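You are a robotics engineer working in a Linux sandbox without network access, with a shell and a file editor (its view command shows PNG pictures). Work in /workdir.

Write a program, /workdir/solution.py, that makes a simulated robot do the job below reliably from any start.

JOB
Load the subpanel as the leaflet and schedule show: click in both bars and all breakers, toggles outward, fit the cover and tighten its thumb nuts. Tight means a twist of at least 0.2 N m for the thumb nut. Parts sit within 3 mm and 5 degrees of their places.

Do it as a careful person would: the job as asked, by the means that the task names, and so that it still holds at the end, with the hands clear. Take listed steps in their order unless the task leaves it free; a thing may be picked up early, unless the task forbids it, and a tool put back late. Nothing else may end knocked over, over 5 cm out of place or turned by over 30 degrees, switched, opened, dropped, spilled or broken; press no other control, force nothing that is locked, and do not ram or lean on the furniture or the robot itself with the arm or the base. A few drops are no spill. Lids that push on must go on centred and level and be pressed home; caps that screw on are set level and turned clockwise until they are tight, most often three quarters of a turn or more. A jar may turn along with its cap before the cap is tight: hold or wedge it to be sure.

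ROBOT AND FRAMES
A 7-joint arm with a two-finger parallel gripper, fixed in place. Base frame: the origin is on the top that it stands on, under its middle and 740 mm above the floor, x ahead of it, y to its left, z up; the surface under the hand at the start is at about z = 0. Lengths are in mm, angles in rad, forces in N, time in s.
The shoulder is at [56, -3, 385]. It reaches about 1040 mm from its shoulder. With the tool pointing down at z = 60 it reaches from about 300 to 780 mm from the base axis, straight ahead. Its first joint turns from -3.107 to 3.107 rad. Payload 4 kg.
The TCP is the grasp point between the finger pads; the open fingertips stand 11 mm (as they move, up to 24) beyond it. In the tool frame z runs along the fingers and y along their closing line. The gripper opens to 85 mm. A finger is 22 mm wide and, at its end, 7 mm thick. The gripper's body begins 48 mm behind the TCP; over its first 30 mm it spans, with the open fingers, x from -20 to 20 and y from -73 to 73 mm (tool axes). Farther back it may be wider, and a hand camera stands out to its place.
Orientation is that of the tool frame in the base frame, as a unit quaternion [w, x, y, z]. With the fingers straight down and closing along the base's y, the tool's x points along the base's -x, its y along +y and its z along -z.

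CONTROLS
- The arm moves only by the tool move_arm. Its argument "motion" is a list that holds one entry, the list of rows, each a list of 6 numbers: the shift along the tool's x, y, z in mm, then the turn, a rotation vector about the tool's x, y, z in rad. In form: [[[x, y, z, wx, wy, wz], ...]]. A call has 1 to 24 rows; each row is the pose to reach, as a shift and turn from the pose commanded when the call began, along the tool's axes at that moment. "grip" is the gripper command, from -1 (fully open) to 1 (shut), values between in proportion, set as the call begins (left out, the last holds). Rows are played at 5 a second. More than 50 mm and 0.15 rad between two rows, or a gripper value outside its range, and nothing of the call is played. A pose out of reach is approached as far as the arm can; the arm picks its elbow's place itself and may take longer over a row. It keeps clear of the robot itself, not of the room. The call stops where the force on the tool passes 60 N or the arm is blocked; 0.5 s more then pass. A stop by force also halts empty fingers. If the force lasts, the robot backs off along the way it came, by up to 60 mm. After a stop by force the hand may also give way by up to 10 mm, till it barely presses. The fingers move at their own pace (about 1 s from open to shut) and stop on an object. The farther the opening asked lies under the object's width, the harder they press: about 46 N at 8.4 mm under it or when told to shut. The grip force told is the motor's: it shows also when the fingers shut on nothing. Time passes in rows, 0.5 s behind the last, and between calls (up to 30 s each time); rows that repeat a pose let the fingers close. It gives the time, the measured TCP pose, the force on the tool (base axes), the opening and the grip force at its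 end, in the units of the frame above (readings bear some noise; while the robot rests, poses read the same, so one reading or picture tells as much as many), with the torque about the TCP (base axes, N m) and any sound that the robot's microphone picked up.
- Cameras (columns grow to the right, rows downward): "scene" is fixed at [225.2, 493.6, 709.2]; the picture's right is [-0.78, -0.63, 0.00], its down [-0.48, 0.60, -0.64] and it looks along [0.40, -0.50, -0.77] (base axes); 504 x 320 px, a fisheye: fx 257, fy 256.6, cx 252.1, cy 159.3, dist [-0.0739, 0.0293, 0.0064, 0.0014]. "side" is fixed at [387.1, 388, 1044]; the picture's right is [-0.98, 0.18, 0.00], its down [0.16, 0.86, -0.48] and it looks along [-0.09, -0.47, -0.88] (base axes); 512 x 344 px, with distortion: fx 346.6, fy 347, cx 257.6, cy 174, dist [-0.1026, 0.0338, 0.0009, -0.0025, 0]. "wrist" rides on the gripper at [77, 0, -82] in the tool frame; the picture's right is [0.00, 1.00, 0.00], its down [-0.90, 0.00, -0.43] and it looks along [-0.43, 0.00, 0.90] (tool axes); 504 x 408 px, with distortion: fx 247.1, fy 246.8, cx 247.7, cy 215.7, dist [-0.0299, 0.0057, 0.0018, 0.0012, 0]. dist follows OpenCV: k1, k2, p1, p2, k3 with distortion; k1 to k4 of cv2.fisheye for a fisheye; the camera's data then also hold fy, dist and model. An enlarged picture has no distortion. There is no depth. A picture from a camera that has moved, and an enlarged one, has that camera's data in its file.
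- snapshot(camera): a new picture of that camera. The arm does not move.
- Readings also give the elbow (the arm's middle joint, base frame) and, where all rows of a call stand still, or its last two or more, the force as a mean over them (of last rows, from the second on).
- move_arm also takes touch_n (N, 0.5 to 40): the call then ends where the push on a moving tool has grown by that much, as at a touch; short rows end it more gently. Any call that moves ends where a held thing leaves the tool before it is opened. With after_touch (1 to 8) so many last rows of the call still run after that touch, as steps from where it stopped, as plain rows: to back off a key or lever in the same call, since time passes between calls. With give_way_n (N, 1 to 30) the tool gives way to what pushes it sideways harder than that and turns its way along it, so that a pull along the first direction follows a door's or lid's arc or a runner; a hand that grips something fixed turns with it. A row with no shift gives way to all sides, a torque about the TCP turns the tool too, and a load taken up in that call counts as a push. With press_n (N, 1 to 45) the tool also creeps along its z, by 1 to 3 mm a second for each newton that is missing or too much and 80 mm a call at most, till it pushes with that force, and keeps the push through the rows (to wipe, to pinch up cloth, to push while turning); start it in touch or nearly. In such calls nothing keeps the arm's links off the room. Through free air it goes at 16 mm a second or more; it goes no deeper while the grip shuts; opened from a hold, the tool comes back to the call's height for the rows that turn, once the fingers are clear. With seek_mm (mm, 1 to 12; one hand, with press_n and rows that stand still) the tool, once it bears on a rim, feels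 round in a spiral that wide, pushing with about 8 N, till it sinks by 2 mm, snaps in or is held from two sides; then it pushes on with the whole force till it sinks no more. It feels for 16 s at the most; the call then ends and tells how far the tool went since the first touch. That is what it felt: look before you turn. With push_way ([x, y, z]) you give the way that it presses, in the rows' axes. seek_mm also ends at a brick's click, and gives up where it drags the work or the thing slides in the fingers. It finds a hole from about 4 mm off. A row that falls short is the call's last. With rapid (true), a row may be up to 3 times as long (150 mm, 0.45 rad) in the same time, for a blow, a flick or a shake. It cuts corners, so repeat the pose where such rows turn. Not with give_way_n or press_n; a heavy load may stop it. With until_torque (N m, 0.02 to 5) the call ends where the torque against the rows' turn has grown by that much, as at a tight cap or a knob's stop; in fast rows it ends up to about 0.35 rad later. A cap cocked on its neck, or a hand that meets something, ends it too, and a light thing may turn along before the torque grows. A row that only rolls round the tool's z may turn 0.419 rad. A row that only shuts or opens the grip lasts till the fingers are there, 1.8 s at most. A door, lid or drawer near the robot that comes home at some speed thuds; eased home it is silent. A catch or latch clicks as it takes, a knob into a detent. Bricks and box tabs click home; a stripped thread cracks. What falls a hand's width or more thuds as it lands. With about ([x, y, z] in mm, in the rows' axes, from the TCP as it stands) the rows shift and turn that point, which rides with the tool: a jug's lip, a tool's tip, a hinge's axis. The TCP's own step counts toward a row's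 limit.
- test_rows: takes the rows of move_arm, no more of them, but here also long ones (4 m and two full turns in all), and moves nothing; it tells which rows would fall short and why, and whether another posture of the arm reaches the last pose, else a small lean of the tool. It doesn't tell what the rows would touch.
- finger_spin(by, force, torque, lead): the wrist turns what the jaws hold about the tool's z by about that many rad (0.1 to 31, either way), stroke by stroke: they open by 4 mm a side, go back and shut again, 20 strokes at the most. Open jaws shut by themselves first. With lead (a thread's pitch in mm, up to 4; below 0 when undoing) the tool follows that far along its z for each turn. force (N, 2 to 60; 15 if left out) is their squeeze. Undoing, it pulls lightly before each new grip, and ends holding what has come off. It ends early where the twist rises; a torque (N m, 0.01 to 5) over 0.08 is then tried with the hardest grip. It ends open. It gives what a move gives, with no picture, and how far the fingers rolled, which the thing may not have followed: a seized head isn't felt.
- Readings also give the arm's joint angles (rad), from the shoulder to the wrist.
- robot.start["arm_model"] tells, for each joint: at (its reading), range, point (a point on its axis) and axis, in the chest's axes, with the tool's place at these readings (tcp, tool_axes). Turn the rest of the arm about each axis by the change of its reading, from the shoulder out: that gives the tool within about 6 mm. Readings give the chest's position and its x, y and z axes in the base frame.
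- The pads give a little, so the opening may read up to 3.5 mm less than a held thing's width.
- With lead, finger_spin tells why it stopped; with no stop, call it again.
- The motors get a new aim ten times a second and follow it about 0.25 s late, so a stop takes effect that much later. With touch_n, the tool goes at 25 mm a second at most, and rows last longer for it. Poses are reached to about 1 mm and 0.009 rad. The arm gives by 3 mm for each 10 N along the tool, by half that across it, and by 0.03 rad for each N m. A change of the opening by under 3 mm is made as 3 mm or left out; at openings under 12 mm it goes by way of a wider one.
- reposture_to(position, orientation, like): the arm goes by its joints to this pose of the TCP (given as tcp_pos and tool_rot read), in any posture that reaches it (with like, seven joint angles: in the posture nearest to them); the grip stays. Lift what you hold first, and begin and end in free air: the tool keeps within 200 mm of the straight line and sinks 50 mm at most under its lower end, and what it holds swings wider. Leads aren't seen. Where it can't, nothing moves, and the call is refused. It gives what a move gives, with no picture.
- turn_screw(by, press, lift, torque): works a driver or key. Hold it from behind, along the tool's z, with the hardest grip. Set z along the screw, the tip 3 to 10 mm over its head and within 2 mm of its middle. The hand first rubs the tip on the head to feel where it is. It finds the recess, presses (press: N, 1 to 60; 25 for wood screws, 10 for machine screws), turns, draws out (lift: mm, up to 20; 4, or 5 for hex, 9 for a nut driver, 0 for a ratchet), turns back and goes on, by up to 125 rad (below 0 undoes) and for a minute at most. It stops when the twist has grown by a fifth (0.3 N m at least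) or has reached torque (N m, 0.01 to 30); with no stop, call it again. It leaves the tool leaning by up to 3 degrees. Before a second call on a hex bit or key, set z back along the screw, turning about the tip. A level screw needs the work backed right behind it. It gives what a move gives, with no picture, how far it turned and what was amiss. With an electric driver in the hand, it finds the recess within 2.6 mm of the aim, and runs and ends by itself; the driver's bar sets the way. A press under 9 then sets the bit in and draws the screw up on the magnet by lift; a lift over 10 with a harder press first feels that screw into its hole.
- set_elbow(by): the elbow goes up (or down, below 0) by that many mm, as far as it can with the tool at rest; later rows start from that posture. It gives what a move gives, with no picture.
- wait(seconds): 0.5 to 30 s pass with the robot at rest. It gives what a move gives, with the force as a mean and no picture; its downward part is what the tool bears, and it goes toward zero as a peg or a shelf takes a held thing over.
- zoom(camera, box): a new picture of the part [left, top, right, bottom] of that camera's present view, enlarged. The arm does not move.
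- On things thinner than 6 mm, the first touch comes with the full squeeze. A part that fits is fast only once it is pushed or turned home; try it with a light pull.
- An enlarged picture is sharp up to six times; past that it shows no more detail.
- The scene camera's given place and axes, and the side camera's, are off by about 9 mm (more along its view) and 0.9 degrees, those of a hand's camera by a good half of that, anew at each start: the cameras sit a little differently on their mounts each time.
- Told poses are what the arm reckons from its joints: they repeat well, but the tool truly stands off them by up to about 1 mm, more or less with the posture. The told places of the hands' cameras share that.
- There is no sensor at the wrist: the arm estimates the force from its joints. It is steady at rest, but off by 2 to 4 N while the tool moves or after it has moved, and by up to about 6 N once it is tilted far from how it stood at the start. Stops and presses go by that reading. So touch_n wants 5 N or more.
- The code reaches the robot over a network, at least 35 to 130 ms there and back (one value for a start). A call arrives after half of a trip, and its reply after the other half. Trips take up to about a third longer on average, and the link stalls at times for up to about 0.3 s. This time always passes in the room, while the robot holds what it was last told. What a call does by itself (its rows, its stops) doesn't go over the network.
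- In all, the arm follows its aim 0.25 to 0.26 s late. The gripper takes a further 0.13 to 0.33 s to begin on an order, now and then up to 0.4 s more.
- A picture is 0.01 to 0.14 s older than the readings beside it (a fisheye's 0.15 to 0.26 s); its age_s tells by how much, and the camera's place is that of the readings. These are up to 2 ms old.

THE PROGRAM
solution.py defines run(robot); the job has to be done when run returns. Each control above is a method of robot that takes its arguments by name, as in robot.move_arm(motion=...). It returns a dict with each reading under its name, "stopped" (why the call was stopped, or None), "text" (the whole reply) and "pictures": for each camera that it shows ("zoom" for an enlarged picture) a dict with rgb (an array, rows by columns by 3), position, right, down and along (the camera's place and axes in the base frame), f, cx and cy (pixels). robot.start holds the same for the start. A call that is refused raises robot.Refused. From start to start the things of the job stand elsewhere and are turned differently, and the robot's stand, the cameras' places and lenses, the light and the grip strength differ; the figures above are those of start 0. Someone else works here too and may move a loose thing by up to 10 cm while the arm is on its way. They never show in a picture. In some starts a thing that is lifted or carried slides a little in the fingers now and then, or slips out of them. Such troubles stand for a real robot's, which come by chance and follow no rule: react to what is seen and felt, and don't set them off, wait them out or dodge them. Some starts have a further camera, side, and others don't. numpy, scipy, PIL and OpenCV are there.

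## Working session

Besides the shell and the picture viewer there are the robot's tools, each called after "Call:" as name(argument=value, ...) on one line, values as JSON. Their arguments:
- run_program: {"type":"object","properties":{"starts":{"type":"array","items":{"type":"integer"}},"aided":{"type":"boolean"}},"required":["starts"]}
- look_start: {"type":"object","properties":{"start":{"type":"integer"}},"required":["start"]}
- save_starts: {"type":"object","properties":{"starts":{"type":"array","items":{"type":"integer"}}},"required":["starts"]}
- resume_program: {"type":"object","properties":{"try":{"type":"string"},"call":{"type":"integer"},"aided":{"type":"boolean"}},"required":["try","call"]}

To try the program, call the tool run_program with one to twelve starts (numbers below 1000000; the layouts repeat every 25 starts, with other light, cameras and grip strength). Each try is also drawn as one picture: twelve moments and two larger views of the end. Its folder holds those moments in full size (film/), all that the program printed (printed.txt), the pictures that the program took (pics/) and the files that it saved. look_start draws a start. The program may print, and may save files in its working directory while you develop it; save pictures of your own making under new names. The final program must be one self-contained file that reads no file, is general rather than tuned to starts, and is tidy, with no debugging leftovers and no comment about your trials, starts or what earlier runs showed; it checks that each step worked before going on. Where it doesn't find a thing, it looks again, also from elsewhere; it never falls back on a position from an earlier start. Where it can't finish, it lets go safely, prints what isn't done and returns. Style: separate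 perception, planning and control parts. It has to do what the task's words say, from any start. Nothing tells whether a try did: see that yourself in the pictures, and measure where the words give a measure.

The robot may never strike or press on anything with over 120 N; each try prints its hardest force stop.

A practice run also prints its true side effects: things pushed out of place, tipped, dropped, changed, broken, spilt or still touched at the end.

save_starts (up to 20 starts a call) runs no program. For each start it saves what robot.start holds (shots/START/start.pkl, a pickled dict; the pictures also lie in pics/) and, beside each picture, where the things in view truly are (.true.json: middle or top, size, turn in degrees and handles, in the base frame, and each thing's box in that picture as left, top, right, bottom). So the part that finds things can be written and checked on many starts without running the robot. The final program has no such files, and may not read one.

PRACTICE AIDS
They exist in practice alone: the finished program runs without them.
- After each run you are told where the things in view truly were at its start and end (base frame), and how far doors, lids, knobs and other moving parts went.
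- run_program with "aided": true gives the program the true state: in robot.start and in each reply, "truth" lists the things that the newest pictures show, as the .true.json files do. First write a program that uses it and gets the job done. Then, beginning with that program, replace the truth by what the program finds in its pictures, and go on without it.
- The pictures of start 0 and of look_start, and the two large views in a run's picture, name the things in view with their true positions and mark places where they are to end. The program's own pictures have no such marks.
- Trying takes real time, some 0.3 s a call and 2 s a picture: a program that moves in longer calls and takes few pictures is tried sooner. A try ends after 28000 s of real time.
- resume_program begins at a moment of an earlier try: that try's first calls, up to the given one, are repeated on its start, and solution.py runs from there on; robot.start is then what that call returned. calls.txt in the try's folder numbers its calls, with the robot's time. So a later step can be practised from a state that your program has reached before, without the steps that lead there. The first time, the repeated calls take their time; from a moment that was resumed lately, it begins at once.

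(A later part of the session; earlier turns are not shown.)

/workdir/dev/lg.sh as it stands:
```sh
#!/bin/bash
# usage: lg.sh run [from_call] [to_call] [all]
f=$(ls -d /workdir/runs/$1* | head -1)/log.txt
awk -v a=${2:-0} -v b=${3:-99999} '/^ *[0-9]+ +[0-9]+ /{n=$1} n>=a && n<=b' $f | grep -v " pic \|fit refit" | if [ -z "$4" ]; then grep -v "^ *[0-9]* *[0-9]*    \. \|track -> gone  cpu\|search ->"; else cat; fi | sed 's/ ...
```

Call:
run_program(starts=[452,453,454,455,456,457,458,459,460,461,462,463])

```text
start 452: the program ran to its end; ended at 2360 s after 1182 calls; force stops 0; side effects: none; picture: runs/060_start452/film.png
truly, at the start (base frame, mm): subpanel middle [298.0, 144.0, 42.0], turned -90.0 degrees; panel cover middle [240.0, -202.0, 9.0], turned -90.0 degrees; neutral bar middle [422.0, -106.0, 7.0], turned -152.0 degrees; ground bar middle [655.0, -95.0, 7.0], turned 84.0 degrees; dryer breaker middle [474.0, 482.0, 34.0], turned -68.0 degrees; fifteen amp breaker middle [209.0, 475.0, 34.0], turned 69.0 degrees; ground fault breaker middle [144.0, 355.0, 12.0], turned 124.0 degrees; fifteen amp breaker middle [28.0, 397.0, 12.0], turned -43.0 degrees; fifteen amp breaker middle [91.0, 592.0, 12.0], turned 44.0 degrees; ground fault breaker middle [473.0, 587.0, 12.0], turned -84.0 degrees; twenty amp breaker middle [312.0, 452.0, 12.0], turned 11.0 degrees; arc fault breaker middle [294.0, 351.0, 12.0], turned -102.0 degrees; twenty amp breaker middle [378.0, 555.0, 12.0], turned -79.0 degrees; range breaker middle [408.0, 694.0, 25.0], turned -19.0 degrees; arc fault breaker middle [438.0, 360.0, 12.0], turned 149.0 degrees; twenty amp breaker middle [197.0, 616.0, 12.0], turned -33.0 degrees
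truly, at the end (base frame, mm): subpanel middle [298.0, 144.0, 42.0], turned -90.0 degrees; panel cover middle [298.0, 144.0, 75.0], turned -90.0 degrees; neutral bar middle [298.0, 257.0, 47.0], turned -90.0 degrees; ground bar middle [298.0, 31.0, 47.0], turned 90.0 degrees; dryer breaker middle [362.0, 186.0, 48.0], turned -90.0 degrees; fifteen amp breaker middle [273.0, 186.0, 48.0], turned -90.0 degrees; ground fault breaker middle [298.0, 186.0, 48.0], turned -90.0 degrees; fifteen amp breaker middle [323.0, 186.0, 48.0], turned -90.0 degrees; fifteen amp breaker middle [247.0, 186.0, 48.0], turned -90.0 degrees; ground fault breaker middle [222.0, 186.0, 48.0], turned -91.0 degrees; twenty amp breaker middle [222.0, 103.0, 48.0], turned -90.0 degrees; arc fault breaker middle [247.0, 103.0, 48.0], turned -90.0 degrees; twenty amp breaker middle [374.0, 103.0, 48.0], turned -90.0 degrees; range breaker middle [285.0, 103.0, 48.0], turned -90.0 degrees; arc fault breaker middle [349.0, 103.0, 48.0], turned -90.0 degrees; twenty amp breaker middle [323.0, 103.0, 48.0], turned -90.0 degrees
neutral bar, left holder: it does not go in; trying again
neutral bar, left holder: it slipped out of the fingers; trying again
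ground bar, right holder: it slipped out of the fingers; trying again
arc fault breaker, right column, place 2: it slipped out of the fingers; trying 
arc fault breaker, right column, place 5: it slipped out of the fingers; trying 
step 16 t=2360 real=2987

start 453: the program ran to its end; ended at 2021 s after 994 calls; force stops 0; side effects: none; picture: runs/060_start453/film.png
truly, at the start (base frame, mm): subpanel middle [293.0, 42.0, 42.0], turned -91.0 degrees; panel cover middle [259.0, -267.0, 9.0], turned -90.0 degrees; neutral bar middle [470.0, -32.0, 7.0], turned -8.0 degrees; ground bar middle [619.0, -334.0, 7.0], turned -51.0 degrees; dryer breaker middle [463.0, 319.0, 25.0], turned -169.0 degrees; fifteen amp breaker middle [472.0, 547.0, 12.0], turned 167.0 degrees; ground fault breaker middle [474.0, 236.0, 12.0], turned 15.0 degrees; fifteen amp breaker middle [393.0, 412.0, 12.0], turned -164.0 degrees; fifteen amp breaker middle [204.0, 461.0, 12.0], turned -178.0 degrees; ground fault breaker middle [385.0, 264.0, 34.0], turned -91.0 degrees; twenty amp breaker middle [121.0, 261.0, 12.0], turned 83.0 degrees; arc fault breaker middle [255.0, 578.0, 12.0], turned -145.0 degrees; twenty amp breaker middle [100.0, 449.0, 12.0], turned -67.0 degrees; range breaker middle [384.0, 513.0, 34.0], turned -81.0 degrees; arc fault breaker middle [293.0, 468.0, 12.0], turned 82.0 degrees; twenty amp breaker middle [298.0, 269.0, 12.0], turned 23.0 degrees
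truly, at the end (base frame, mm): subpanel middle [294.0, 42.0, 42.0], turned -91.0 degrees; panel cover middle [295.0, 41.0, 75.0], turned -92.0 degrees; neutral bar middle [297.0, 154.0, 47.0], turned -91.0 degrees; ground bar middle [291.0, -71.0, 47.0], turned 88.0 degrees; dryer breaker middle [359.0, 81.0, 48.0], turned -91.0 degrees; fifteen amp breaker middle [244.0, 84.0, 48.0], turned -91.0 degrees; ground fault breaker middle [219.0, 85.0, 48.0], turned -91.0 degrees; fifteen amp breaker middle [321.0, 82.0, 48.0], turned -92.0 degrees; fifteen amp breaker middle [270.0, 84.0, 48.0], turned -92.0 degrees; ground fault breaker middle [295.0, 83.0, 48.0], turned -92.0 degrees; twenty amp breaker middle [217.0, 2.0, 48.0], turned -92.0 degrees; arc fault breaker middle [344.0, -1.0, 48.0], turned -92.0 degrees; twenty amp breaker middle [318.0, -1.0, 48.0], turned -92.0 degrees; range breaker middle [280.0, 0.0, 48.0], turned -91.0 degrees; arc fault breaker middle [242.0, 1.0, 48.0], turned -92.0 degrees; twenty amp breaker middle [369.0, -2.0, 48.0], turned -92.0 degrees
dryer breaker, left column, place 1: it is no longer where it was; trying again
step 16 t=2021 real=2664

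start 454: the program ran to its end; ended at 2048 s after 993 calls; force stops 0; side effects: none; picture: runs/060_start454/film.png
truly, at the start (base frame, mm): subpanel middle [310.0, 250.0, 42.0], turned -90.0 degrees; panel cover middle [291.0, -103.0, 9.0], turned -89.0 degrees; neutral bar middle [496.0, -66.0, 7.0], turned 47.0 degrees; ground bar middle [526.0, -211.0, 7.0], turned 130.0 degrees; dryer breaker middle [209.0, 709.0, 25.0], turned -150.0 degrees; fifteen amp breaker middle [188.0, 618.0, 12.0], turned -156.0 degrees; ground fault breaker middle [270.0, 461.0, 12.0], turned 95.0 degrees; fifteen amp breaker middle [393.0, 721.0, 12.0], turned -60.0 degrees; fifteen amp breaker middle [316.0, 578.0, 12.0], turned -119.0 degrees; ground fault breaker middle [482.0, 242.0, 12.0], turned -68.0 degrees; twenty amp breaker middle [161.0, 501.0, 12.0], turned 146.0 degrees; arc fault breaker middle [472.0, 442.0, 12.0], turned -153.0 degrees; twenty amp breaker middle [490.0, 669.0, 12.0], turned -41.0 degrees; range breaker middle [494.0, 778.0, 25.0], turned -165.0 degrees; arc fault breaker middle [79.0, 377.0, 12.0], turned 54.0 degrees; twenty amp breaker middle [430.0, 551.0, 12.0], turned 14.0 degrees
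truly, at the end (base frame, mm): subpanel middle [310.0, 250.0, 42.0], turned -90.0 degrees; panel cover middle [311.0, 249.0, 75.0], turned -90.0 degrees; neutral bar middle [310.0, 363.0, 47.0], turned 90.0 degrees; ground bar middle [310.0, 137.0, 47.0], turned 90.0 degrees; dryer breaker middle [374.0, 292.0, 48.0], turned -90.0 degrees; fifteen amp breaker middle [285.0, 292.0, 48.0], turned -90.0 degrees; ground fault breaker middle [310.0, 292.0, 48.0], turned -90.0 degrees; fifteen amp breaker middle [259.0, 292.0, 48.0], turned -90.0 degrees; fifteen amp breaker middle [336.0, 292.0, 48.0], turned -90.0 degrees; ground fault breaker middle [234.0, 292.0, 48.0], turned -90.0 degrees; twenty amp breaker middle [386.0, 209.0, 48.0], turned -90.0 degrees; arc fault breaker middle [361.0, 209.0, 48.0], turned -90.0 degrees; twenty amp breaker middle [336.0, 209.0, 48.0], turned -90.0 degrees; range breaker middle [298.0, 208.0, 48.0], turned -90.0 degrees; arc fault breaker middle [259.0, 209.0, 48.0], turned -91.0 degrees; twenty amp breaker middle [234.0, 209.0, 48.0], turned -90.0 degrees
20 A breaker, right column, place 3: it is no longer where it was; trying again
step 16 t=2048 real=2741

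start 455: the program ran to its end; ended at 2129 s after 1059 calls; force stops 0; side effects: none; picture: runs/060_start455/film.png
truly, at the start (base frame, mm): subpanel middle [310.0, 100.0, 42.0], turned -90.0 degrees; panel cover middle [207.0, -243.0, 9.0], turned -89.0 degrees; neutral bar middle [451.0, -183.0, 7.0], turned 170.0 degrees; ground bar middle [610.0, -174.0, 7.0], turned -121.0 degrees; dryer breaker middle [404.0, 422.0, 34.0], turned -93.0 degrees; fifteen amp breaker middle [196.0, 466.0, 12.0], turned -132.0 degrees; ground fault breaker middle [488.0, 466.0, 12.0], turned 89.0 degrees; fifteen amp breaker middle [102.0, 522.0, 12.0], turned 123.0 degrees; fifteen amp breaker middle [246.0, 314.0, 12.0], turned -35.0 degrees; ground fault breaker middle [496.0, 138.0, 12.0], turned 59.0 degrees; twenty amp breaker middle [495.0, 365.0, 12.0], turned -146.0 degrees; arc fault breaker middle [139.0, 324.0, 12.0], turned -89.0 degrees; twenty amp breaker middle [261.0, 643.0, 12.0], turned -103.0 degrees; range breaker middle [450.0, 568.0, 25.0], turned -95.0 degrees; arc fault breaker middle [301.0, 483.0, 12.0], turned 102.0 degrees; twenty amp breaker middle [322.0, 299.0, 12.0], turned -80.0 degrees
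truly, at the end (base frame, mm): subpanel middle [310.0, 100.0, 42.0], turned -90.0 degrees; panel cover middle [311.0, 99.0, 75.0], turned -90.0 degrees; neutral bar middle [310.0, 213.0, 47.0], turned -90.0 degrees; ground bar middle [310.0, -13.0, 47.0], turned -90.0 degrees; dryer breaker middle [374.0, 141.0, 48.0], turned -90.0 degrees; fifteen amp breaker middle [336.0, 141.0, 48.0], turned -90.0 degrees; ground fault breaker middle [310.0, 141.0, 48.0], turned -90.0 degrees; fifteen amp breaker middle [285.0, 141.0, 48.0], turned -90.0 degrees; fifteen amp breaker middle [260.0, 141.0, 48.0], turned -90.0 degrees; ground fault breaker middle [234.0, 141.0, 48.0], turned -90.0 degrees; twenty amp breaker middle [387.0, 58.0, 48.0], turned -90.0 degrees; arc fault breaker middle [361.0, 58.0, 48.0], turned -90.0 degrees; twenty amp breaker middle [336.0, 58.0, 48.0], turned -90.0 degrees; range breaker middle [298.0, 58.0, 48.0], turned -90.0 degrees; arc fault breaker middle [260.0, 58.0, 48.0], turned -90.0 degrees; twenty amp breaker middle [234.0, 58.0, 48.0], turned -90.0 degrees
cover, on the studs: it is no longer where it was; trying again
step 16 t=2128 real=2676

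start 456: the program ran to its end; ended at 2151 s after 1108 calls; force stops 0; side effects: none; picture: runs/060_start456/film.png
truly, at the start (base frame, mm): subpanel middle [284.0, 145.0, 42.0], turned -90.0 degrees; panel cover middle [246.0, -181.0, 9.0], turned -93.0 degrees; neutral bar middle [537.0, -107.0, 7.0], turned -87.0 degrees; ground bar middle [460.0, -354.0, 7.0], turned 161.0 degrees; dryer breaker middle [332.0, 494.0, 25.0], turned 89.0 degrees; fifteen amp breaker middle [118.0, 619.0, 12.0], turned 165.0 degrees; ground fault breaker middle [356.0, 359.0, 12.0], turned 177.0 degrees; fifteen amp breaker middle [29.0, 334.0, 12.0], turned 10.0 degrees; fifteen amp breaker middle [480.0, 482.0, 12.0], turned -93.0 degrees; ground fault breaker middle [311.0, 603.0, 12.0], turned -75.0 degrees; twenty amp breaker middle [406.0, 684.0, 12.0], turned -169.0 degrees; arc fault breaker middle [257.0, 705.0, 12.0], turned -2.0 degrees; twenty amp breaker middle [472.0, 377.0, 12.0], turned 95.0 degrees; range breaker middle [447.0, 587.0, 25.0], turned 91.0 degrees; arc fault breaker middle [249.0, 351.0, 34.0], turned -130.0 degrees; twenty amp breaker middle [180.0, 480.0, 12.0], turned 79.0 degrees
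truly, at the end (base frame, mm): subpanel middle [285.0, 144.0, 42.0], turned -90.0 degrees; panel cover middle [286.0, 143.0, 75.0], turned -89.0 degrees; neutral bar middle [284.0, 257.0, 47.0], turned 90.0 degrees; ground bar middle [286.0, 31.0, 47.0], turned 90.0 degrees; dryer breaker middle [348.0, 186.0, 48.0], turned -90.0 degrees; fifteen amp breaker middle [260.0, 185.0, 48.0], turned -90.0 degrees; ground fault breaker middle [209.0, 185.0, 48.0], turned -89.0 degrees; fifteen amp breaker middle [234.0, 185.0, 48.0], turned -90.0 degrees; fifteen amp breaker middle [310.0, 186.0, 48.0], turned -90.0 degrees; ground fault breaker middle [285.0, 185.0, 48.0], turned -90.0 degrees; twenty amp breaker middle [209.0, 102.0, 48.0], turned -89.0 degrees; arc fault breaker middle [336.0, 103.0, 48.0], turned -89.0 degrees; twenty amp breaker middle [362.0, 103.0, 48.0], turned -90.0 degrees; range breaker middle [273.0, 102.0, 48.0], turned -90.0 degrees; arc fault breaker middle [235.0, 102.0, 48.0], turned -89.0 degrees; twenty amp breaker middle [311.0, 103.0, 48.0], turned -90.0 degrees
20 A breaker, right column, place 3: it slipped out of the fingers; trying again
20 A breaker, right column, place 6: it slipped out of the fingers; trying again
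step 16 t=2151 real=2870

start 457: the program ran to its end; ended at 2810 s after 1294 calls; force stops 0; side effects: none; picture: runs/060_start457/film.png
truly, at the start (base frame, mm): subpanel middle [309.0, 139.0, 42.0], turned -90.0 degrees; panel cover middle [261.0, -212.0, 9.0], turned -91.0 degrees; neutral bar middle [599.0, -153.0, 7.0], turned -171.0 degrees; ground bar middle [488.0, -13.0, 7.0], turned 13.0 degrees; dryer breaker middle [439.0, 345.0, 25.0], turned -91.0 degrees; fifteen amp breaker middle [298.0, 478.0, 12.0], turned -35.0 degrees; ground fault breaker middle [128.0, 271.0, 34.0], turned -80.0 degrees; fifteen amp breaker middle [60.0, 588.0, 12.0], turned 100.0 degrees; fifteen amp breaker middle [126.0, 401.0, 12.0], turned -123.0 degrees; ground fault breaker middle [503.0, 482.0, 12.0], turned 178.0 degrees; twenty amp breaker middle [271.0, 668.0, 12.0], turned -102.0 degrees; arc fault breaker middle [173.0, 538.0, 12.0], turned 132.0 degrees; twenty amp breaker middle [394.0, 556.0, 12.0], turned -65.0 degrees; range breaker middle [443.0, 671.0, 25.0], turned 130.0 degrees; arc fault breaker middle [307.0, 341.0, 34.0], turned -98.0 degrees; twenty amp breaker middle [410.0, 462.0, 12.0], turned 113.0 degrees
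truly, at the end (base frame, mm): subpanel middle [309.0, 139.0, 42.0], turned -90.0 degrees; panel cover middle [310.0, 139.0, 75.0], turned -89.0 degrees; neutral bar middle [308.0, 252.0, 47.0], turned -90.0 degrees; ground bar middle [310.0, 26.0, 47.0], turned 91.0 degrees; dryer breaker middle [373.0, 181.0, 48.0], turned -89.0 degrees; fifteen amp breaker middle [334.0, 181.0, 48.0], turned -90.0 degrees; ground fault breaker middle [309.0, 180.0, 48.0], turned -89.0 degrees; fifteen amp breaker middle [258.0, 180.0, 48.0], turned -89.0 degrees; fifteen amp breaker middle [284.0, 180.0, 48.0], turned -89.0 degrees; ground fault breaker middle [233.0, 180.0, 48.0], turned -89.0 degrees; twenty amp breaker middle [386.0, 98.0, 48.0], turned -90.0 degrees; arc fault breaker middle [361.0, 98.0, 48.0], turned -90.0 degrees; twenty amp breaker middle [335.0, 98.0, 48.0], turned -89.0 degrees; range breaker middle [297.0, 97.0, 48.0], turned -89.0 degrees; arc fault breaker middle [259.0, 97.0, 48.0], turned -90.0 degrees; twenty amp breaker middle [234.0, 97.0, 48.0], turned -90.0 degrees
ground bar, right holder: it slipped out of the fingers; trying again
15 A breaker, left column, place 2: it does not go in; trying again
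15 A breaker, left column, place 4: it slipped out of the fingers; trying again
15 A breaker, left column, place 4: it slipped out of the fingers; trying again
range breaker, right column, place 4: it is no longer where it was; trying again
cover, on the studs: it slipped out of the fingers; trying again
cover, on the studs: there was no room for the fingers; trying again
step 16 t=2810 real=3441

start 458: the program ran to its end; ended at 2314 s after 1156 calls; force stops 0; side effects: none; picture: runs/060_start458/film.png
truly, at the start (base frame, mm): subpanel middle [310.0, 100.0, 42.0], turned -90.0 degrees; panel cover middle [254.0, -234.0, 9.0], turned -92.0 degrees; neutral bar middle [469.0, -1.0, 7.0], turned 7.0 degrees; ground bar middle [503.0, -310.0, 7.0], turned -79.0 degrees; dryer breaker middle [370.0, 407.0, 25.0], turned -4.0 degrees; fifteen amp breaker middle [284.0, 457.0, 34.0], turned -88.0 degrees; ground fault breaker middle [96.0, 306.0, 12.0], turned -78.0 degrees; fifteen amp breaker middle [240.0, 633.0, 12.0], turned -148.0 degrees; fifteen amp breaker middle [200.0, 503.0, 12.0], turned -44.0 degrees; ground fault breaker middle [462.0, 301.0, 12.0], turned 42.0 degrees; twenty amp breaker middle [486.0, 587.0, 12.0], turned -151.0 degrees; arc fault breaker middle [88.0, 418.0, 12.0], turned -173.0 degrees; twenty amp breaker middle [350.0, 561.0, 12.0], turned -99.0 degrees; range breaker middle [491.0, 477.0, 25.0], turned 100.0 degrees; arc fault breaker middle [212.0, 317.0, 12.0], turned 119.0 degrees; twenty amp breaker middle [360.0, 286.0, 12.0], turned 33.0 degrees
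truly, at the end (base frame, mm): subpanel middle [309.0, 101.0, 42.0], turned -90.0 degrees; panel cover middle [310.0, 101.0, 75.0], turned -90.0 degrees; neutral bar middle [309.0, 214.0, 47.0], turned 90.0 degrees; ground bar middle [310.0, -12.0, 47.0], turned -90.0 degrees; dryer breaker middle [373.0, 143.0, 48.0], turned -90.0 degrees; fifteen amp breaker middle [284.0, 143.0, 48.0], turned -90.0 degrees; ground fault breaker middle [309.0, 143.0, 48.0], turned -90.0 degrees; fifteen amp breaker middle [334.0, 143.0, 48.0], turned -90.0 degrees; fifteen amp breaker middle [258.0, 143.0, 48.0], turned -90.0 degrees; ground fault breaker middle [233.0, 143.0, 48.0], turned -90.0 degrees; twenty amp breaker middle [335.0, 60.0, 48.0], turned -90.0 degrees; arc fault breaker middle [360.0, 60.0, 48.0], turned -90.0 degrees; twenty amp breaker middle [233.0, 60.0, 48.0], turned -90.0 degrees; range breaker middle [297.0, 60.0, 48.0], turned -90.0 degrees; arc fault breaker middle [259.0, 60.0, 48.0], turned -90.0 degrees; twenty amp breaker middle [386.0, 60.0, 48.0], turned -90.0 degrees
15 A breaker, left column, place 5: it slipped out of the fingers; trying again
ground fault breaker, left column, place 6: it slipped out of the fingers; tryin
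20 A breaker, right column, place 1: the fingers met something; trying again
step 16 t=2314 real=3000

start 459: the program ran to its end; ended at 1960 s after 983 calls; force stops 0; side effects: none; picture: runs/060_start459/film.png
truly, at the start (base frame, mm): subpanel middle [269.0, 106.0, 42.0], turned -86.0 degrees; panel cover middle [260.0, -247.0, 9.0], turned -83.0 degrees; neutral bar middle [441.0, -73.0, 9.0], turned 11.0 degrees; ground bar middle [592.0, -215.0, 7.0], turned 142.0 degrees; dryer breaker middle [395.0, 332.0, 25.0], turned 15.0 degrees; fifteen amp breaker middle [283.0, 340.0, 12.0], turned -135.0 degrees; ground fault breaker middle [-15.0, 516.0, 12.0], turned 71.0 degrees; fifteen amp breaker middle [286.0, 423.0, 34.0], turned -87.0 degrees; fifteen amp breaker middle [302.0, 646.0, 12.0], turned -32.0 degrees; ground fault breaker middle [122.0, 329.0, 12.0], turned 101.0 degrees; twenty amp breaker middle [436.0, 545.0, 12.0], turned 92.0 degrees; arc fault breaker middle [134.0, 495.0, 12.0], turned -95.0 degrees; twenty amp breaker middle [421.0, 444.0, 12.0], turned -156.0 degrees; range breaker middle [340.0, 569.0, 25.0], turned 177.0 degrees; arc fault breaker middle [230.0, 537.0, 12.0], turned 83.0 degrees; twenty amp breaker middle [-7.0, 341.0, 12.0], turned -34.0 degrees
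truly, at the end (base frame, mm): subpanel middle [270.0, 106.0, 42.0], turned -86.0 degrees; panel cover middle [270.0, 106.0, 75.0], turned -86.0 degrees; neutral bar middle [262.0, 219.0, 47.0], turned 94.0 degrees; ground bar middle [278.0, -7.0, 47.0], turned -86.0 degrees; dryer breaker middle [331.0, 152.0, 48.0], turned -86.0 degrees; fifteen amp breaker middle [293.0, 149.0, 48.0], turned -86.0 degrees; ground fault breaker middle [191.0, 142.0, 48.0], turned -86.0 degrees; fifteen amp breaker middle [242.0, 146.0, 48.0], turned -86.0 degrees; fifteen amp breaker middle [217.0, 144.0, 48.0], turned -86.0 degrees; ground fault breaker middle [267.0, 148.0, 48.0], turned -86.0 degrees; twenty amp breaker middle [298.0, 67.0, 48.0], turned -86.0 degrees; arc fault breaker middle [324.0, 68.0, 48.0], turned -86.0 degrees; twenty amp breaker middle [349.0, 70.0, 48.0], turned -86.0 degrees; range breaker middle [260.0, 64.0, 48.0], turned -86.0 degrees; arc fault breaker middle [222.0, 61.0, 48.0], turned -86.0 degrees; twenty amp breaker middle [197.0, 59.0, 48.0], turned -86.0 degrees
step 16 t=1960 real=2612

start 460: the program ran to its end; ended at 2110 s after 999 calls; force stops 0; side effects: none; picture: runs/060_start460/film.png
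truly, at the start (base frame, mm): subpanel middle [310.0, 150.0, 42.0], turned -90.0 degrees; panel cover middle [259.0, -209.0, 9.0], turned -97.0 degrees; neutral bar middle [490.0, 1.0, 9.0], turned 9.0 degrees; ground bar middle [538.0, -364.0, 7.0], turned -6.0 degrees; dryer breaker middle [405.0, 354.0, 25.0], turned 81.0 degrees; fifteen amp breaker middle [232.0, 596.0, 12.0], turned -89.0 degrees; ground fault breaker middle [92.0, 263.0, 12.0], turned -74.0 degrees; fifteen amp breaker middle [128.0, 635.0, 12.0], turned 126.0 degrees; fifteen amp breaker middle [92.0, 461.0, 12.0], turned 86.0 degrees; ground fault breaker middle [477.0, 232.0, 12.0], turned -133.0 degrees; twenty amp breaker middle [316.0, 636.0, 12.0], turned -53.0 degrees; arc fault breaker middle [140.0, 357.0, 12.0], turned -166.0 degrees; twenty amp breaker middle [302.0, 490.0, 12.0], turned -87.0 degrees; range breaker middle [486.0, 660.0, 25.0], turned -174.0 degrees; arc fault breaker middle [201.0, 482.0, 12.0], turned 78.0 degrees; twenty amp breaker middle [290.0, 349.0, 12.0], turned -54.0 degrees
truly, at the end (base frame, mm): subpanel middle [311.0, 150.0, 42.0], turned -90.0 degrees; panel cover middle [311.0, 149.0, 75.0], turned -90.0 degrees; neutral bar middle [311.0, 263.0, 47.0], turned 90.0 degrees; ground bar middle [310.0, 37.0, 47.0], turned -90.0 degrees; dryer breaker middle [374.0, 191.0, 48.0], turned -90.0 degrees; fifteen amp breaker middle [285.0, 192.0, 48.0], turned -90.0 degrees; ground fault breaker middle [234.0, 192.0, 48.0], turned -90.0 degrees; fifteen amp breaker middle [336.0, 191.0, 48.0], turned -90.0 degrees; fifteen amp breaker middle [260.0, 192.0, 48.0], turned -90.0 degrees; ground fault breaker middle [311.0, 191.0, 48.0], turned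 -90.0 degrees; twenty amp breaker middle [387.0, 108.0, 48.0], turned -90.0 degrees; arc fault breaker middle [260.0, 109.0, 48.0], turned -90.0 degrees; twenty amp breaker middle [336.0, 108.0, 48.0], turned -90.0 degrees; range breaker middle [298.0, 108.0, 48.0], turned -90.0 degrees; arc fault breaker middle [361.0, 108.0, 48.0], turned -90.0 degrees; twenty amp breaker middle [234.0, 109.0, 48.0], turned -90.0 degrees
neutral bar, left holder: it is no longer where it was; trying again
step 16 t=2110 real=2848

start 461: the program ran to its end; ended at 2291 s after 1135 calls; force stops 0; side effects: none; picture: runs/060_start461/film.png
truly, at the start (base frame, mm): subpanel middle [276.0, -207.0, 42.0], turned -135.0 degrees; panel cover middle [-36.0, -392.0, 9.0], turned -147.0 degrees; neutral bar middle [175.0, -499.0, 7.0], turned 124.0 degrees; ground bar middle [260.0, -666.0, 7.0], turned -18.0 degrees; dryer breaker middle [557.0, -29.0, 34.0], turned -132.0 degrees; fifteen amp breaker middle [672.0, -26.0, 12.0], turned 47.0 degrees; ground fault breaker middle [498.0, 13.0, 12.0], turned 48.0 degrees; fifteen amp breaker middle [493.0, -124.0, 12.0], turned 137.0 degrees; fifteen amp breaker middle [524.0, 162.0, 12.0], turned 3.0 degrees; ground fault breaker middle [183.0, 114.0, 12.0], turned -1.0 degrees; twenty amp breaker middle [373.0, 338.0, 12.0], turned 6.0 degrees; arc fault breaker middle [299.0, 110.0, 34.0], turned -140.0 degrees; twenty amp breaker middle [449.0, 241.0, 12.0], turned 160.0 degrees; range breaker middle [637.0, 103.0, 25.0], turned 33.0 degrees; arc fault breaker middle [353.0, 202.0, 12.0], turned 120.0 degrees; twenty amp breaker middle [366.0, -10.0, 12.0], turned 141.0 degrees
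truly, at the end (base frame, mm): subpanel middle [277.0, -206.0, 42.0], turned -136.0 degrees; panel cover middle [90.0, -336.0, 52.0], turned -137.0 degrees; neutral bar middle [358.0, -127.0, 47.0], turned -136.0 degrees; ground bar middle [196.0, -286.0, 47.0], turned -136.0 degrees; dryer breaker middle [351.0, -223.0, 48.0], turned -136.0 degrees; fifteen amp breaker middle [271.0, -141.0, 48.0], turned -136.0 degrees; ground fault breaker middle [307.0, -177.0, 48.0], turned -136.0 degrees; fifteen amp breaker middle [289.0, -159.0, 48.0], turned -136.0 degrees; fifteen amp breaker middle [325.0, -196.0, 48.0], turned -136.0 degrees; ground fault breaker middle [254.0, -123.0, 48.0], turned -136.0 degrees; twenty amp breaker middle [194.0, -181.0, 48.0], turned -136.0 degrees; arc fault breaker middle [212.0, -199.0, 48.0], turned -136.0 degrees; twenty amp breaker middle [265.0, -254.0, 48.0], turned -136.0 degrees; range breaker middle [239.0, -226.0, 48.0], turned -136.0 degrees; arc fault breaker middle [283.0, -272.0, 48.0], turned -136.0 degrees; twenty amp breaker middle [301.0, -290.0, 48.0], turned -136.0 degrees
ground bar, right holder: it slipped out of the fingers; trying again
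20 A breaker, right column, place 3: it does not go in; trying again
20 A breaker, right column, place 3: it does not go in; trying again
range breaker, right column, place 4: it slipped out of the fingers; trying agai
cover, on the studs: it slipped out of the fingers; trying again
Stopped: no cover is to be seen. Not done: cover (on the studs); thumb nut (back
step 14 t=2291 real=2777

start 462: the program ran to its end; ended at 2046 s after 986 calls; force stops 0; side effects: none; picture: runs/060_start462/film.png
truly, at the start (base frame, mm): subpanel middle [302.0, 156.0, 42.0], turned -89.0 degrees; panel cover middle [259.0, -165.0, 9.0], turned 85.0 degrees; neutral bar middle [445.0, -159.0, 9.0], turned 18.0 degrees; ground bar middle [573.0, -153.0, 7.0], turned 22.0 degrees; dryer breaker middle [243.0, 709.0, 25.0], turned 98.0 degrees; fifteen amp breaker middle [26.0, 303.0, 12.0], turned 132.0 degrees; ground fault breaker middle [201.0, 358.0, 34.0], turned -93.0 degrees; fifteen amp breaker middle [461.0, 640.0, 12.0], turned -65.0 degrees; fifteen amp breaker middle [153.0, 472.0, 12.0], turned -127.0 degrees; ground fault breaker middle [471.0, 389.0, 12.0], turned -78.0 degrees; twenty amp breaker middle [296.0, 594.0, 12.0], turned 117.0 degrees; arc fault breaker middle [111.0, 585.0, 12.0], turned 75.0 degrees; twenty amp breaker middle [304.0, 372.0, 12.0], turned 8.0 degrees; range breaker middle [512.0, 518.0, 25.0], turned 93.0 degrees; arc fault breaker middle [345.0, 459.0, 12.0], turned 11.0 degrees; twenty amp breaker middle [477.0, 287.0, 12.0], turned -111.0 degrees
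truly, at the end (base frame, mm): subpanel middle [301.0, 155.0, 42.0], turned -89.0 degrees; panel cover middle [302.0, 156.0, 75.0], turned 91.0 degrees; neutral bar middle [300.0, 268.0, 47.0], turned 91.0 degrees; ground bar middle [303.0, 43.0, 47.0], turned -89.0 degrees; dryer breaker middle [364.0, 198.0, 48.0], turned -89.0 degrees; fifteen amp breaker middle [250.0, 196.0, 48.0], turned -89.0 degrees; ground fault breaker middle [225.0, 196.0, 48.0], turned -89.0 degrees; fifteen amp breaker middle [326.0, 197.0, 48.0], turned -89.0 degrees; fifteen amp breaker middle [275.0, 197.0, 48.0], turned -89.0 degrees; ground fault breaker middle [301.0, 197.0, 48.0], turned -90.0 degrees; twenty amp breaker middle [327.0, 114.0, 48.0], turned -89.0 degrees; arc fault breaker middle [251.0, 113.0, 48.0], turned -90.0 degrees; twenty amp breaker middle [378.0, 115.0, 48.0], turned -89.0 degrees; range breaker middle [289.0, 114.0, 48.0], turned -89.0 degrees; arc fault breaker middle [353.0, 115.0, 48.0], turned -89.0 degrees; twenty amp breaker middle [226.0, 113.0, 48.0], turned -89.0 degrees
ground bar, right holder: it slipped out of the fingers; trying again
15 A breaker, left column, place 4: it slipped out of the fingers; trying again
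20 A breaker, right column, place 1: the fingers met something; trying again
thumb nut, back stud: it slipped out of the fingers; trying again
thumb nut, back stud: it slipped out of the fingers; trying again
step 16 t=2046 real=2716

start 463: the program ran to its end; ended at 1937 s after 929 calls; force stops 0; side effects: none; picture: runs/060_start463/film.png
truly, at the start (base frame, mm): subpanel middle [310.0, 250.0, 42.0], turned -90.0 degrees; panel cover middle [270.0, -106.0, 9.0], turned -80.0 degrees; neutral bar middle [457.0, -52.0, 9.0], turned -15.0 degrees; ground bar middle [551.0, -191.0, 7.0], turned 67.0 degrees; dryer breaker middle [492.0, 504.0, 25.0], turned 88.0 degrees; fifteen amp breaker middle [339.0, 714.0, 12.0], turned 28.0 degrees; ground fault breaker middle [97.0, 398.0, 12.0], turned 85.0 degrees; fifteen amp breaker middle [281.0, 595.0, 12.0], turned 138.0 degrees; fifteen amp breaker middle [463.0, 685.0, 12.0], turned -26.0 degrees; ground fault breaker middle [438.0, 598.0, 12.0], turned -177.0 degrees; twenty amp breaker middle [281.0, 499.0, 12.0], turned 111.0 degrees; arc fault breaker middle [123.0, 510.0, 12.0], turned 14.0 degrees; twenty amp breaker middle [71.0, 655.0, 12.0], turned -123.0 degrees; range breaker middle [206.0, 678.0, 25.0], turned -61.0 degrees; arc fault breaker middle [482.0, 404.0, 12.0], turned 74.0 degrees; twenty amp breaker middle [291.0, 427.0, 34.0], turned 180.0 degrees
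truly, at the end (base frame, mm): subpanel middle [311.0, 250.0, 42.0], turned -90.0 degrees; panel cover middle [311.0, 250.0, 75.0], turned -90.0 degrees; neutral bar middle [311.0, 363.0, 47.0], turned -90.0 degrees; ground bar middle [311.0, 137.0, 47.0], turned -90.0 degrees; dryer breaker middle [374.0, 291.0, 48.0], turned -90.0 degrees; fifteen amp breaker middle [260.0, 291.0, 48.0], turned -90.0 degrees; ground fault breaker middle [311.0, 291.0, 48.0], turned -90.0 degrees; fifteen amp breaker middle [336.0, 291.0, 48.0], turned -90.0 degrees; fifteen amp breaker middle [285.0, 291.0, 48.0], turned -90.0 degrees; ground fault breaker middle [235.0, 291.0, 48.0], turned -90.0 degrees; twenty amp breaker middle [387.0, 208.0, 48.0], turned -90.0 degrees; arc fault breaker middle [260.0, 208.0, 48.0], turned -90.0 degrees; twenty amp breaker middle [336.0, 208.0, 48.0], turned -90.0 degrees; range breaker middle [298.0, 208.0, 48.0], turned -90.0 degrees; arc fault breaker middle [361.0, 208.0, 48.0], turned -90.0 degrees; twenty amp breaker middle [234.0, 208.0, 48.0], turned -90.0 degrees
step 16 t=1937 real=2613
```

```bash
cd /workdir; grep -n "fill ===== 14" runs/060_start461/log.txt; W=190 dev/lg.sh 060_start461 $(grep "fill ===== 14" runs/060_start461/log.txt | awk '{print $1}') 1200 | cut -c1-190 | head -70; echo; W=190 dev/lg.sh 060_start457 $(grep "fill ===== 14" runs/060_start457/log.txt | awk '{print $1}') 1200 | cut -c1-190 | head -50
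```

```text
1288: 836   1648 fill ===== 14 cover on the studs
 836 1648 fill ===== 14 cover on the studs
 836 1648 inspect <cover [ -36 -391 9] +z s=0.79 g=1.7>
 840 1655 inspect -> <cover [ -36 -392 9] +z s=0.83 g=1.0> cpu=0.7
 840 1655 pick_up <cover [ -36 -392 9] +z s=0.83 g=1.0>
 843 1661 fit confirm s=0.83 seen=0.43 [ 0.1 0.2 0.1 0. 0. -0. ]
 848 1667 pick_up -> w=16 tilt=0 cpu=0.1
 850 1672 SETBACK it slipped out of the fingers
 850 1672 PRINT cover, on the studs: it slipped out of the fingers; trying again
 850 1672 recover 
 855 1678 track -> gone <thumb nut [ 15 -302 15] +y s=0.63 g=1.1> <thumb nut [ -86 -480 15] +y s=0.54 g=1.1> cpu=0.1
 866 1692 fit rummage s=0.49 seen=1.36 [-1.6 0.6 0. -0. -0. -0.3]
 877 1738 fit rummage s=0.55 seen=1.87 [-0. -0.7 0. 0. -0. 0.1]
 877 1738 tour 
 920 1846 SETBACK the hand cannot get there
 920 1846 track -> gone <thumb nut [ 15 -302 15] +y s=0.63 g=1.1> <thumb nut [ -86 -480 15] +y s=0.54 g=1.1> cpu=0.1
 920 1846 tour 
 950 1907 SETBACK the hand cannot get there
 965 1937 track -> gone <thumb nut [ 15 -302 15] +y s=0.63 g=1.1> <thumb nut [ -86 -480 15] +y s=0.54 g=1.1> cpu=0.2
 965 1937 tour 
 992 1987 SETBACK the hand cannot get there
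1002 2011 SETBACK the hand cannot get there
1004 2015 track -> gone <thumb nut [ 15 -302 15] +y s=0.63 g=1.1> <thumb nut [ -86 -480 15] +y s=0.54 g=1.1> cpu=0.1
1004 2015 SETBACK no cover is to be seen
1015 2035 fit rummage s=0.53 seen=1.88 [ 0.2 0.1 -0. -0. -0. -0.1]
1015 2035 tour 
1044 2113 SETBACK the hand cannot get there
1056 2134 SETBACK the hand cannot get there
1056 2134 track -> gone <thumb nut [ 15 -302 15] +y s=0.63 g=1.1> <thumb nut [ -86 -480 15] +y s=0.54 g=1.1> cpu=0.1
1056 2134 tour 
1077 2178 SETBACK the hand cannot get there
1091 2209 SETBACK the hand cannot get there
1101 2232 SETBACK the hand cannot get there
1101 2232 track -> gone <thumb nut [ 15 -302 15] +y s=0.63 g=1.1> <thumb nut [ -86 -480 15] +y s=0.54 g=1.1> cpu=0.1
1101 2232 tour 
1124 2270 SETBACK the hand cannot get there
1128 2276 SETBACK the hand cannot get there
1134 2285 track -> gone <thumb nut [ 15 -302 15] +y s=0.63 g=1.1> <thumb nut [ -86 -480 15] +y s=0.54 g=1.1> cpu=0.1
1134 2285 SETBACK no cover is to be seen
1134 2285 PRINT Stopped: no cover is to be seen. Not done: cover (on the studs); thumb nut (back stud); thumb nut (front stud)
1135 2291 PRINT step 14 t=2291 real=2777

 851 1780 fill ===== 14 cover on the studs
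 851 1780 inspect <cover [ 261 -212 9] +z s=0.76 g=1.4>
 855 1786 track -> gone <ground fa [502 482 12] -y s=0.73 g=1.4 mis=0.07/0.49> cpu=0.1
 855 1786 inspect -> <cover [ 261 -212 9] +z s=0.85 g=0.9> cpu=0.8
 855 1786 pick_up <cover [ 261 -212 9] +z s=0.85 g=0.9>
 858 1792 fit confirm s=0.87 seen=0.38 [-0.2 -0. -0. -0.1 0. -0.1]
 865 1800 pick_up -> w=16 tilt=10 cpu=0.2
 867 1804 SETBACK it slipped out of the fingers
 867 1804 PRINT cover, on the studs: it slipped out of the fingers; trying again
 867 1804 recover 
 871 1808 track -> gone <ground fa [502 482 12] -y s=0.73 g=1.4 mis=0.07/0.49> <thumb nut [ 335 -315 15] +y s=0.53 g=0.9> cpu=0.1
 882 1824 fit rummage s=0.61 seen=1.11 [ 0.3 -0.9 -0. 0. -0. 0.2]
 892 1868 fit rummage s=0.65 seen=1.78 [-0.2 0.4 0. -0. -0. -0. ]
 892 1868 tour 
 939 1984 track -> gone <thumb nut [ 335 -315 15] +y s=0.53 g=0.9> <thumb nut [ 33 512 13] +y s=0.51 g=0.4> cpu=0.3
 939 1984 tour 
 981 2065 track -> gone <thumb nut [ 335 -315 15] +y s=0.53 g=0.9> <thumb nut [ 33 512 13] +y s=0.51 g=0.4> cpu=0.3
 981 2065 inspect <cover [ 307 -146 9] +z s=0.34 g=1.3>
 984 2073 track -> gone <thumb nut [ 33 512 13] +y s=0.51 g=0.4> <cover [ 307 -146 9] +z s=0.34 g=1.3> cpu=0.2
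 984 2073 inspect -> None cpu=0.9
 984 2073 tour 
1032 2171 track -> gone <thumb nut [ 33 512 13] +y s=0.51 g=0.4> <cover [ 307 -146 9] +z s=0.34 g=1.3> cpu=0.3
1032 2171 SETBACK no cover is to be seen
1044 2190 fit rummage s=0.59 seen=0.77 [-0.1 -0.6 0. 0. -0. 0. ]
1044 2190 pick_up <cover [ 297 -144 26] -z s=0.88 g=1.1>
1044 2190 doubt_neighbours <cover [ 297 -144 26] -z s=0.88 g=1.1>
1044 2190 doubt_neighbours -> ('<cover [ 297 -144 26] -z s=0.88 g=1.1>', 3) cpu=0.0
1044 2190 drag <cover [ 297 -144 26] -z s=0.88 g=1.1>
1050 2239 drag -> ('<cover [ 357 -179 26] -z s=0.88 g=1.1>', 3) cpu=3.1
1050 2239 SETBACK there was no room for the fingers
1050 2239 PRINT cover, on the studs: there was no room for the fingers; trying again
1050 2239 recover 
1062 2256 fit rummage s=0.64 seen=0.79 [ 0.3 0. -0. -0. -0. -0. ]
1072 2300 fit rummage s=0.66 seen=1.67 [-0.2 0.5 0. 0. -0. 0. ]
1072 2300 inspect <cover [ 299 -152 10] +z s=0.80 g=1.0>
1075 2332 track -> gone <thumb nut [ 33 512 13] +y s=0.51 g=0.4> <cover [ 307 -146 9] +z s=0.34 g=1.3> cpu=0.1
1075 2332 inspect -> <cover [ 299 -152 10] +z s=0.74 g=0.9> cpu=0.6
1075 2332 pick_up <cover [ 299 -152 10] +z s=0.74 g=0.9>
1078 2337 fit confirm s=0.86 seen=0.37 [ 0. 0.5 -0.7 -0. 0. -0. ]
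1083 2343 pick_up -> w=16 tilt=10 cpu=0.2
1085 2348 in_hand s=0.91 seen=0.26 w=1149 [ 0.1 -0. 0.1 0. -0.1 0.1] 
1085 2348 carry -> place=True tilt=10 cpu=1.3
1085 2348 install 
1085 2348 fit install s=0.65 seen=0.17 [ 0.1 0.7 0.3 0. 0. -0. ]
1088 2356 let_go snaps=14 pops=0
1091 2359 fill ===== 15 thumb nut back stud
1091 2359 inspect <thumb nut [ 453 -343 8] +z s=0.83 g=1.5>
1095 2366 track -> gone <cover [ 307 -146 9] +z s=0.34 g=1.3> <thumb nut [ 372 -266 15] +y s=0.67 g=0.8> cpu=0.1
1095 2366 inspect -> <thumb nut [ 452 -343 8] +z s=0.83 g=0.2> cpu=0.5
1095 2366 pick_up <thumb nut [ 452 -343 8] +z s=0.83 g=0.2>
```

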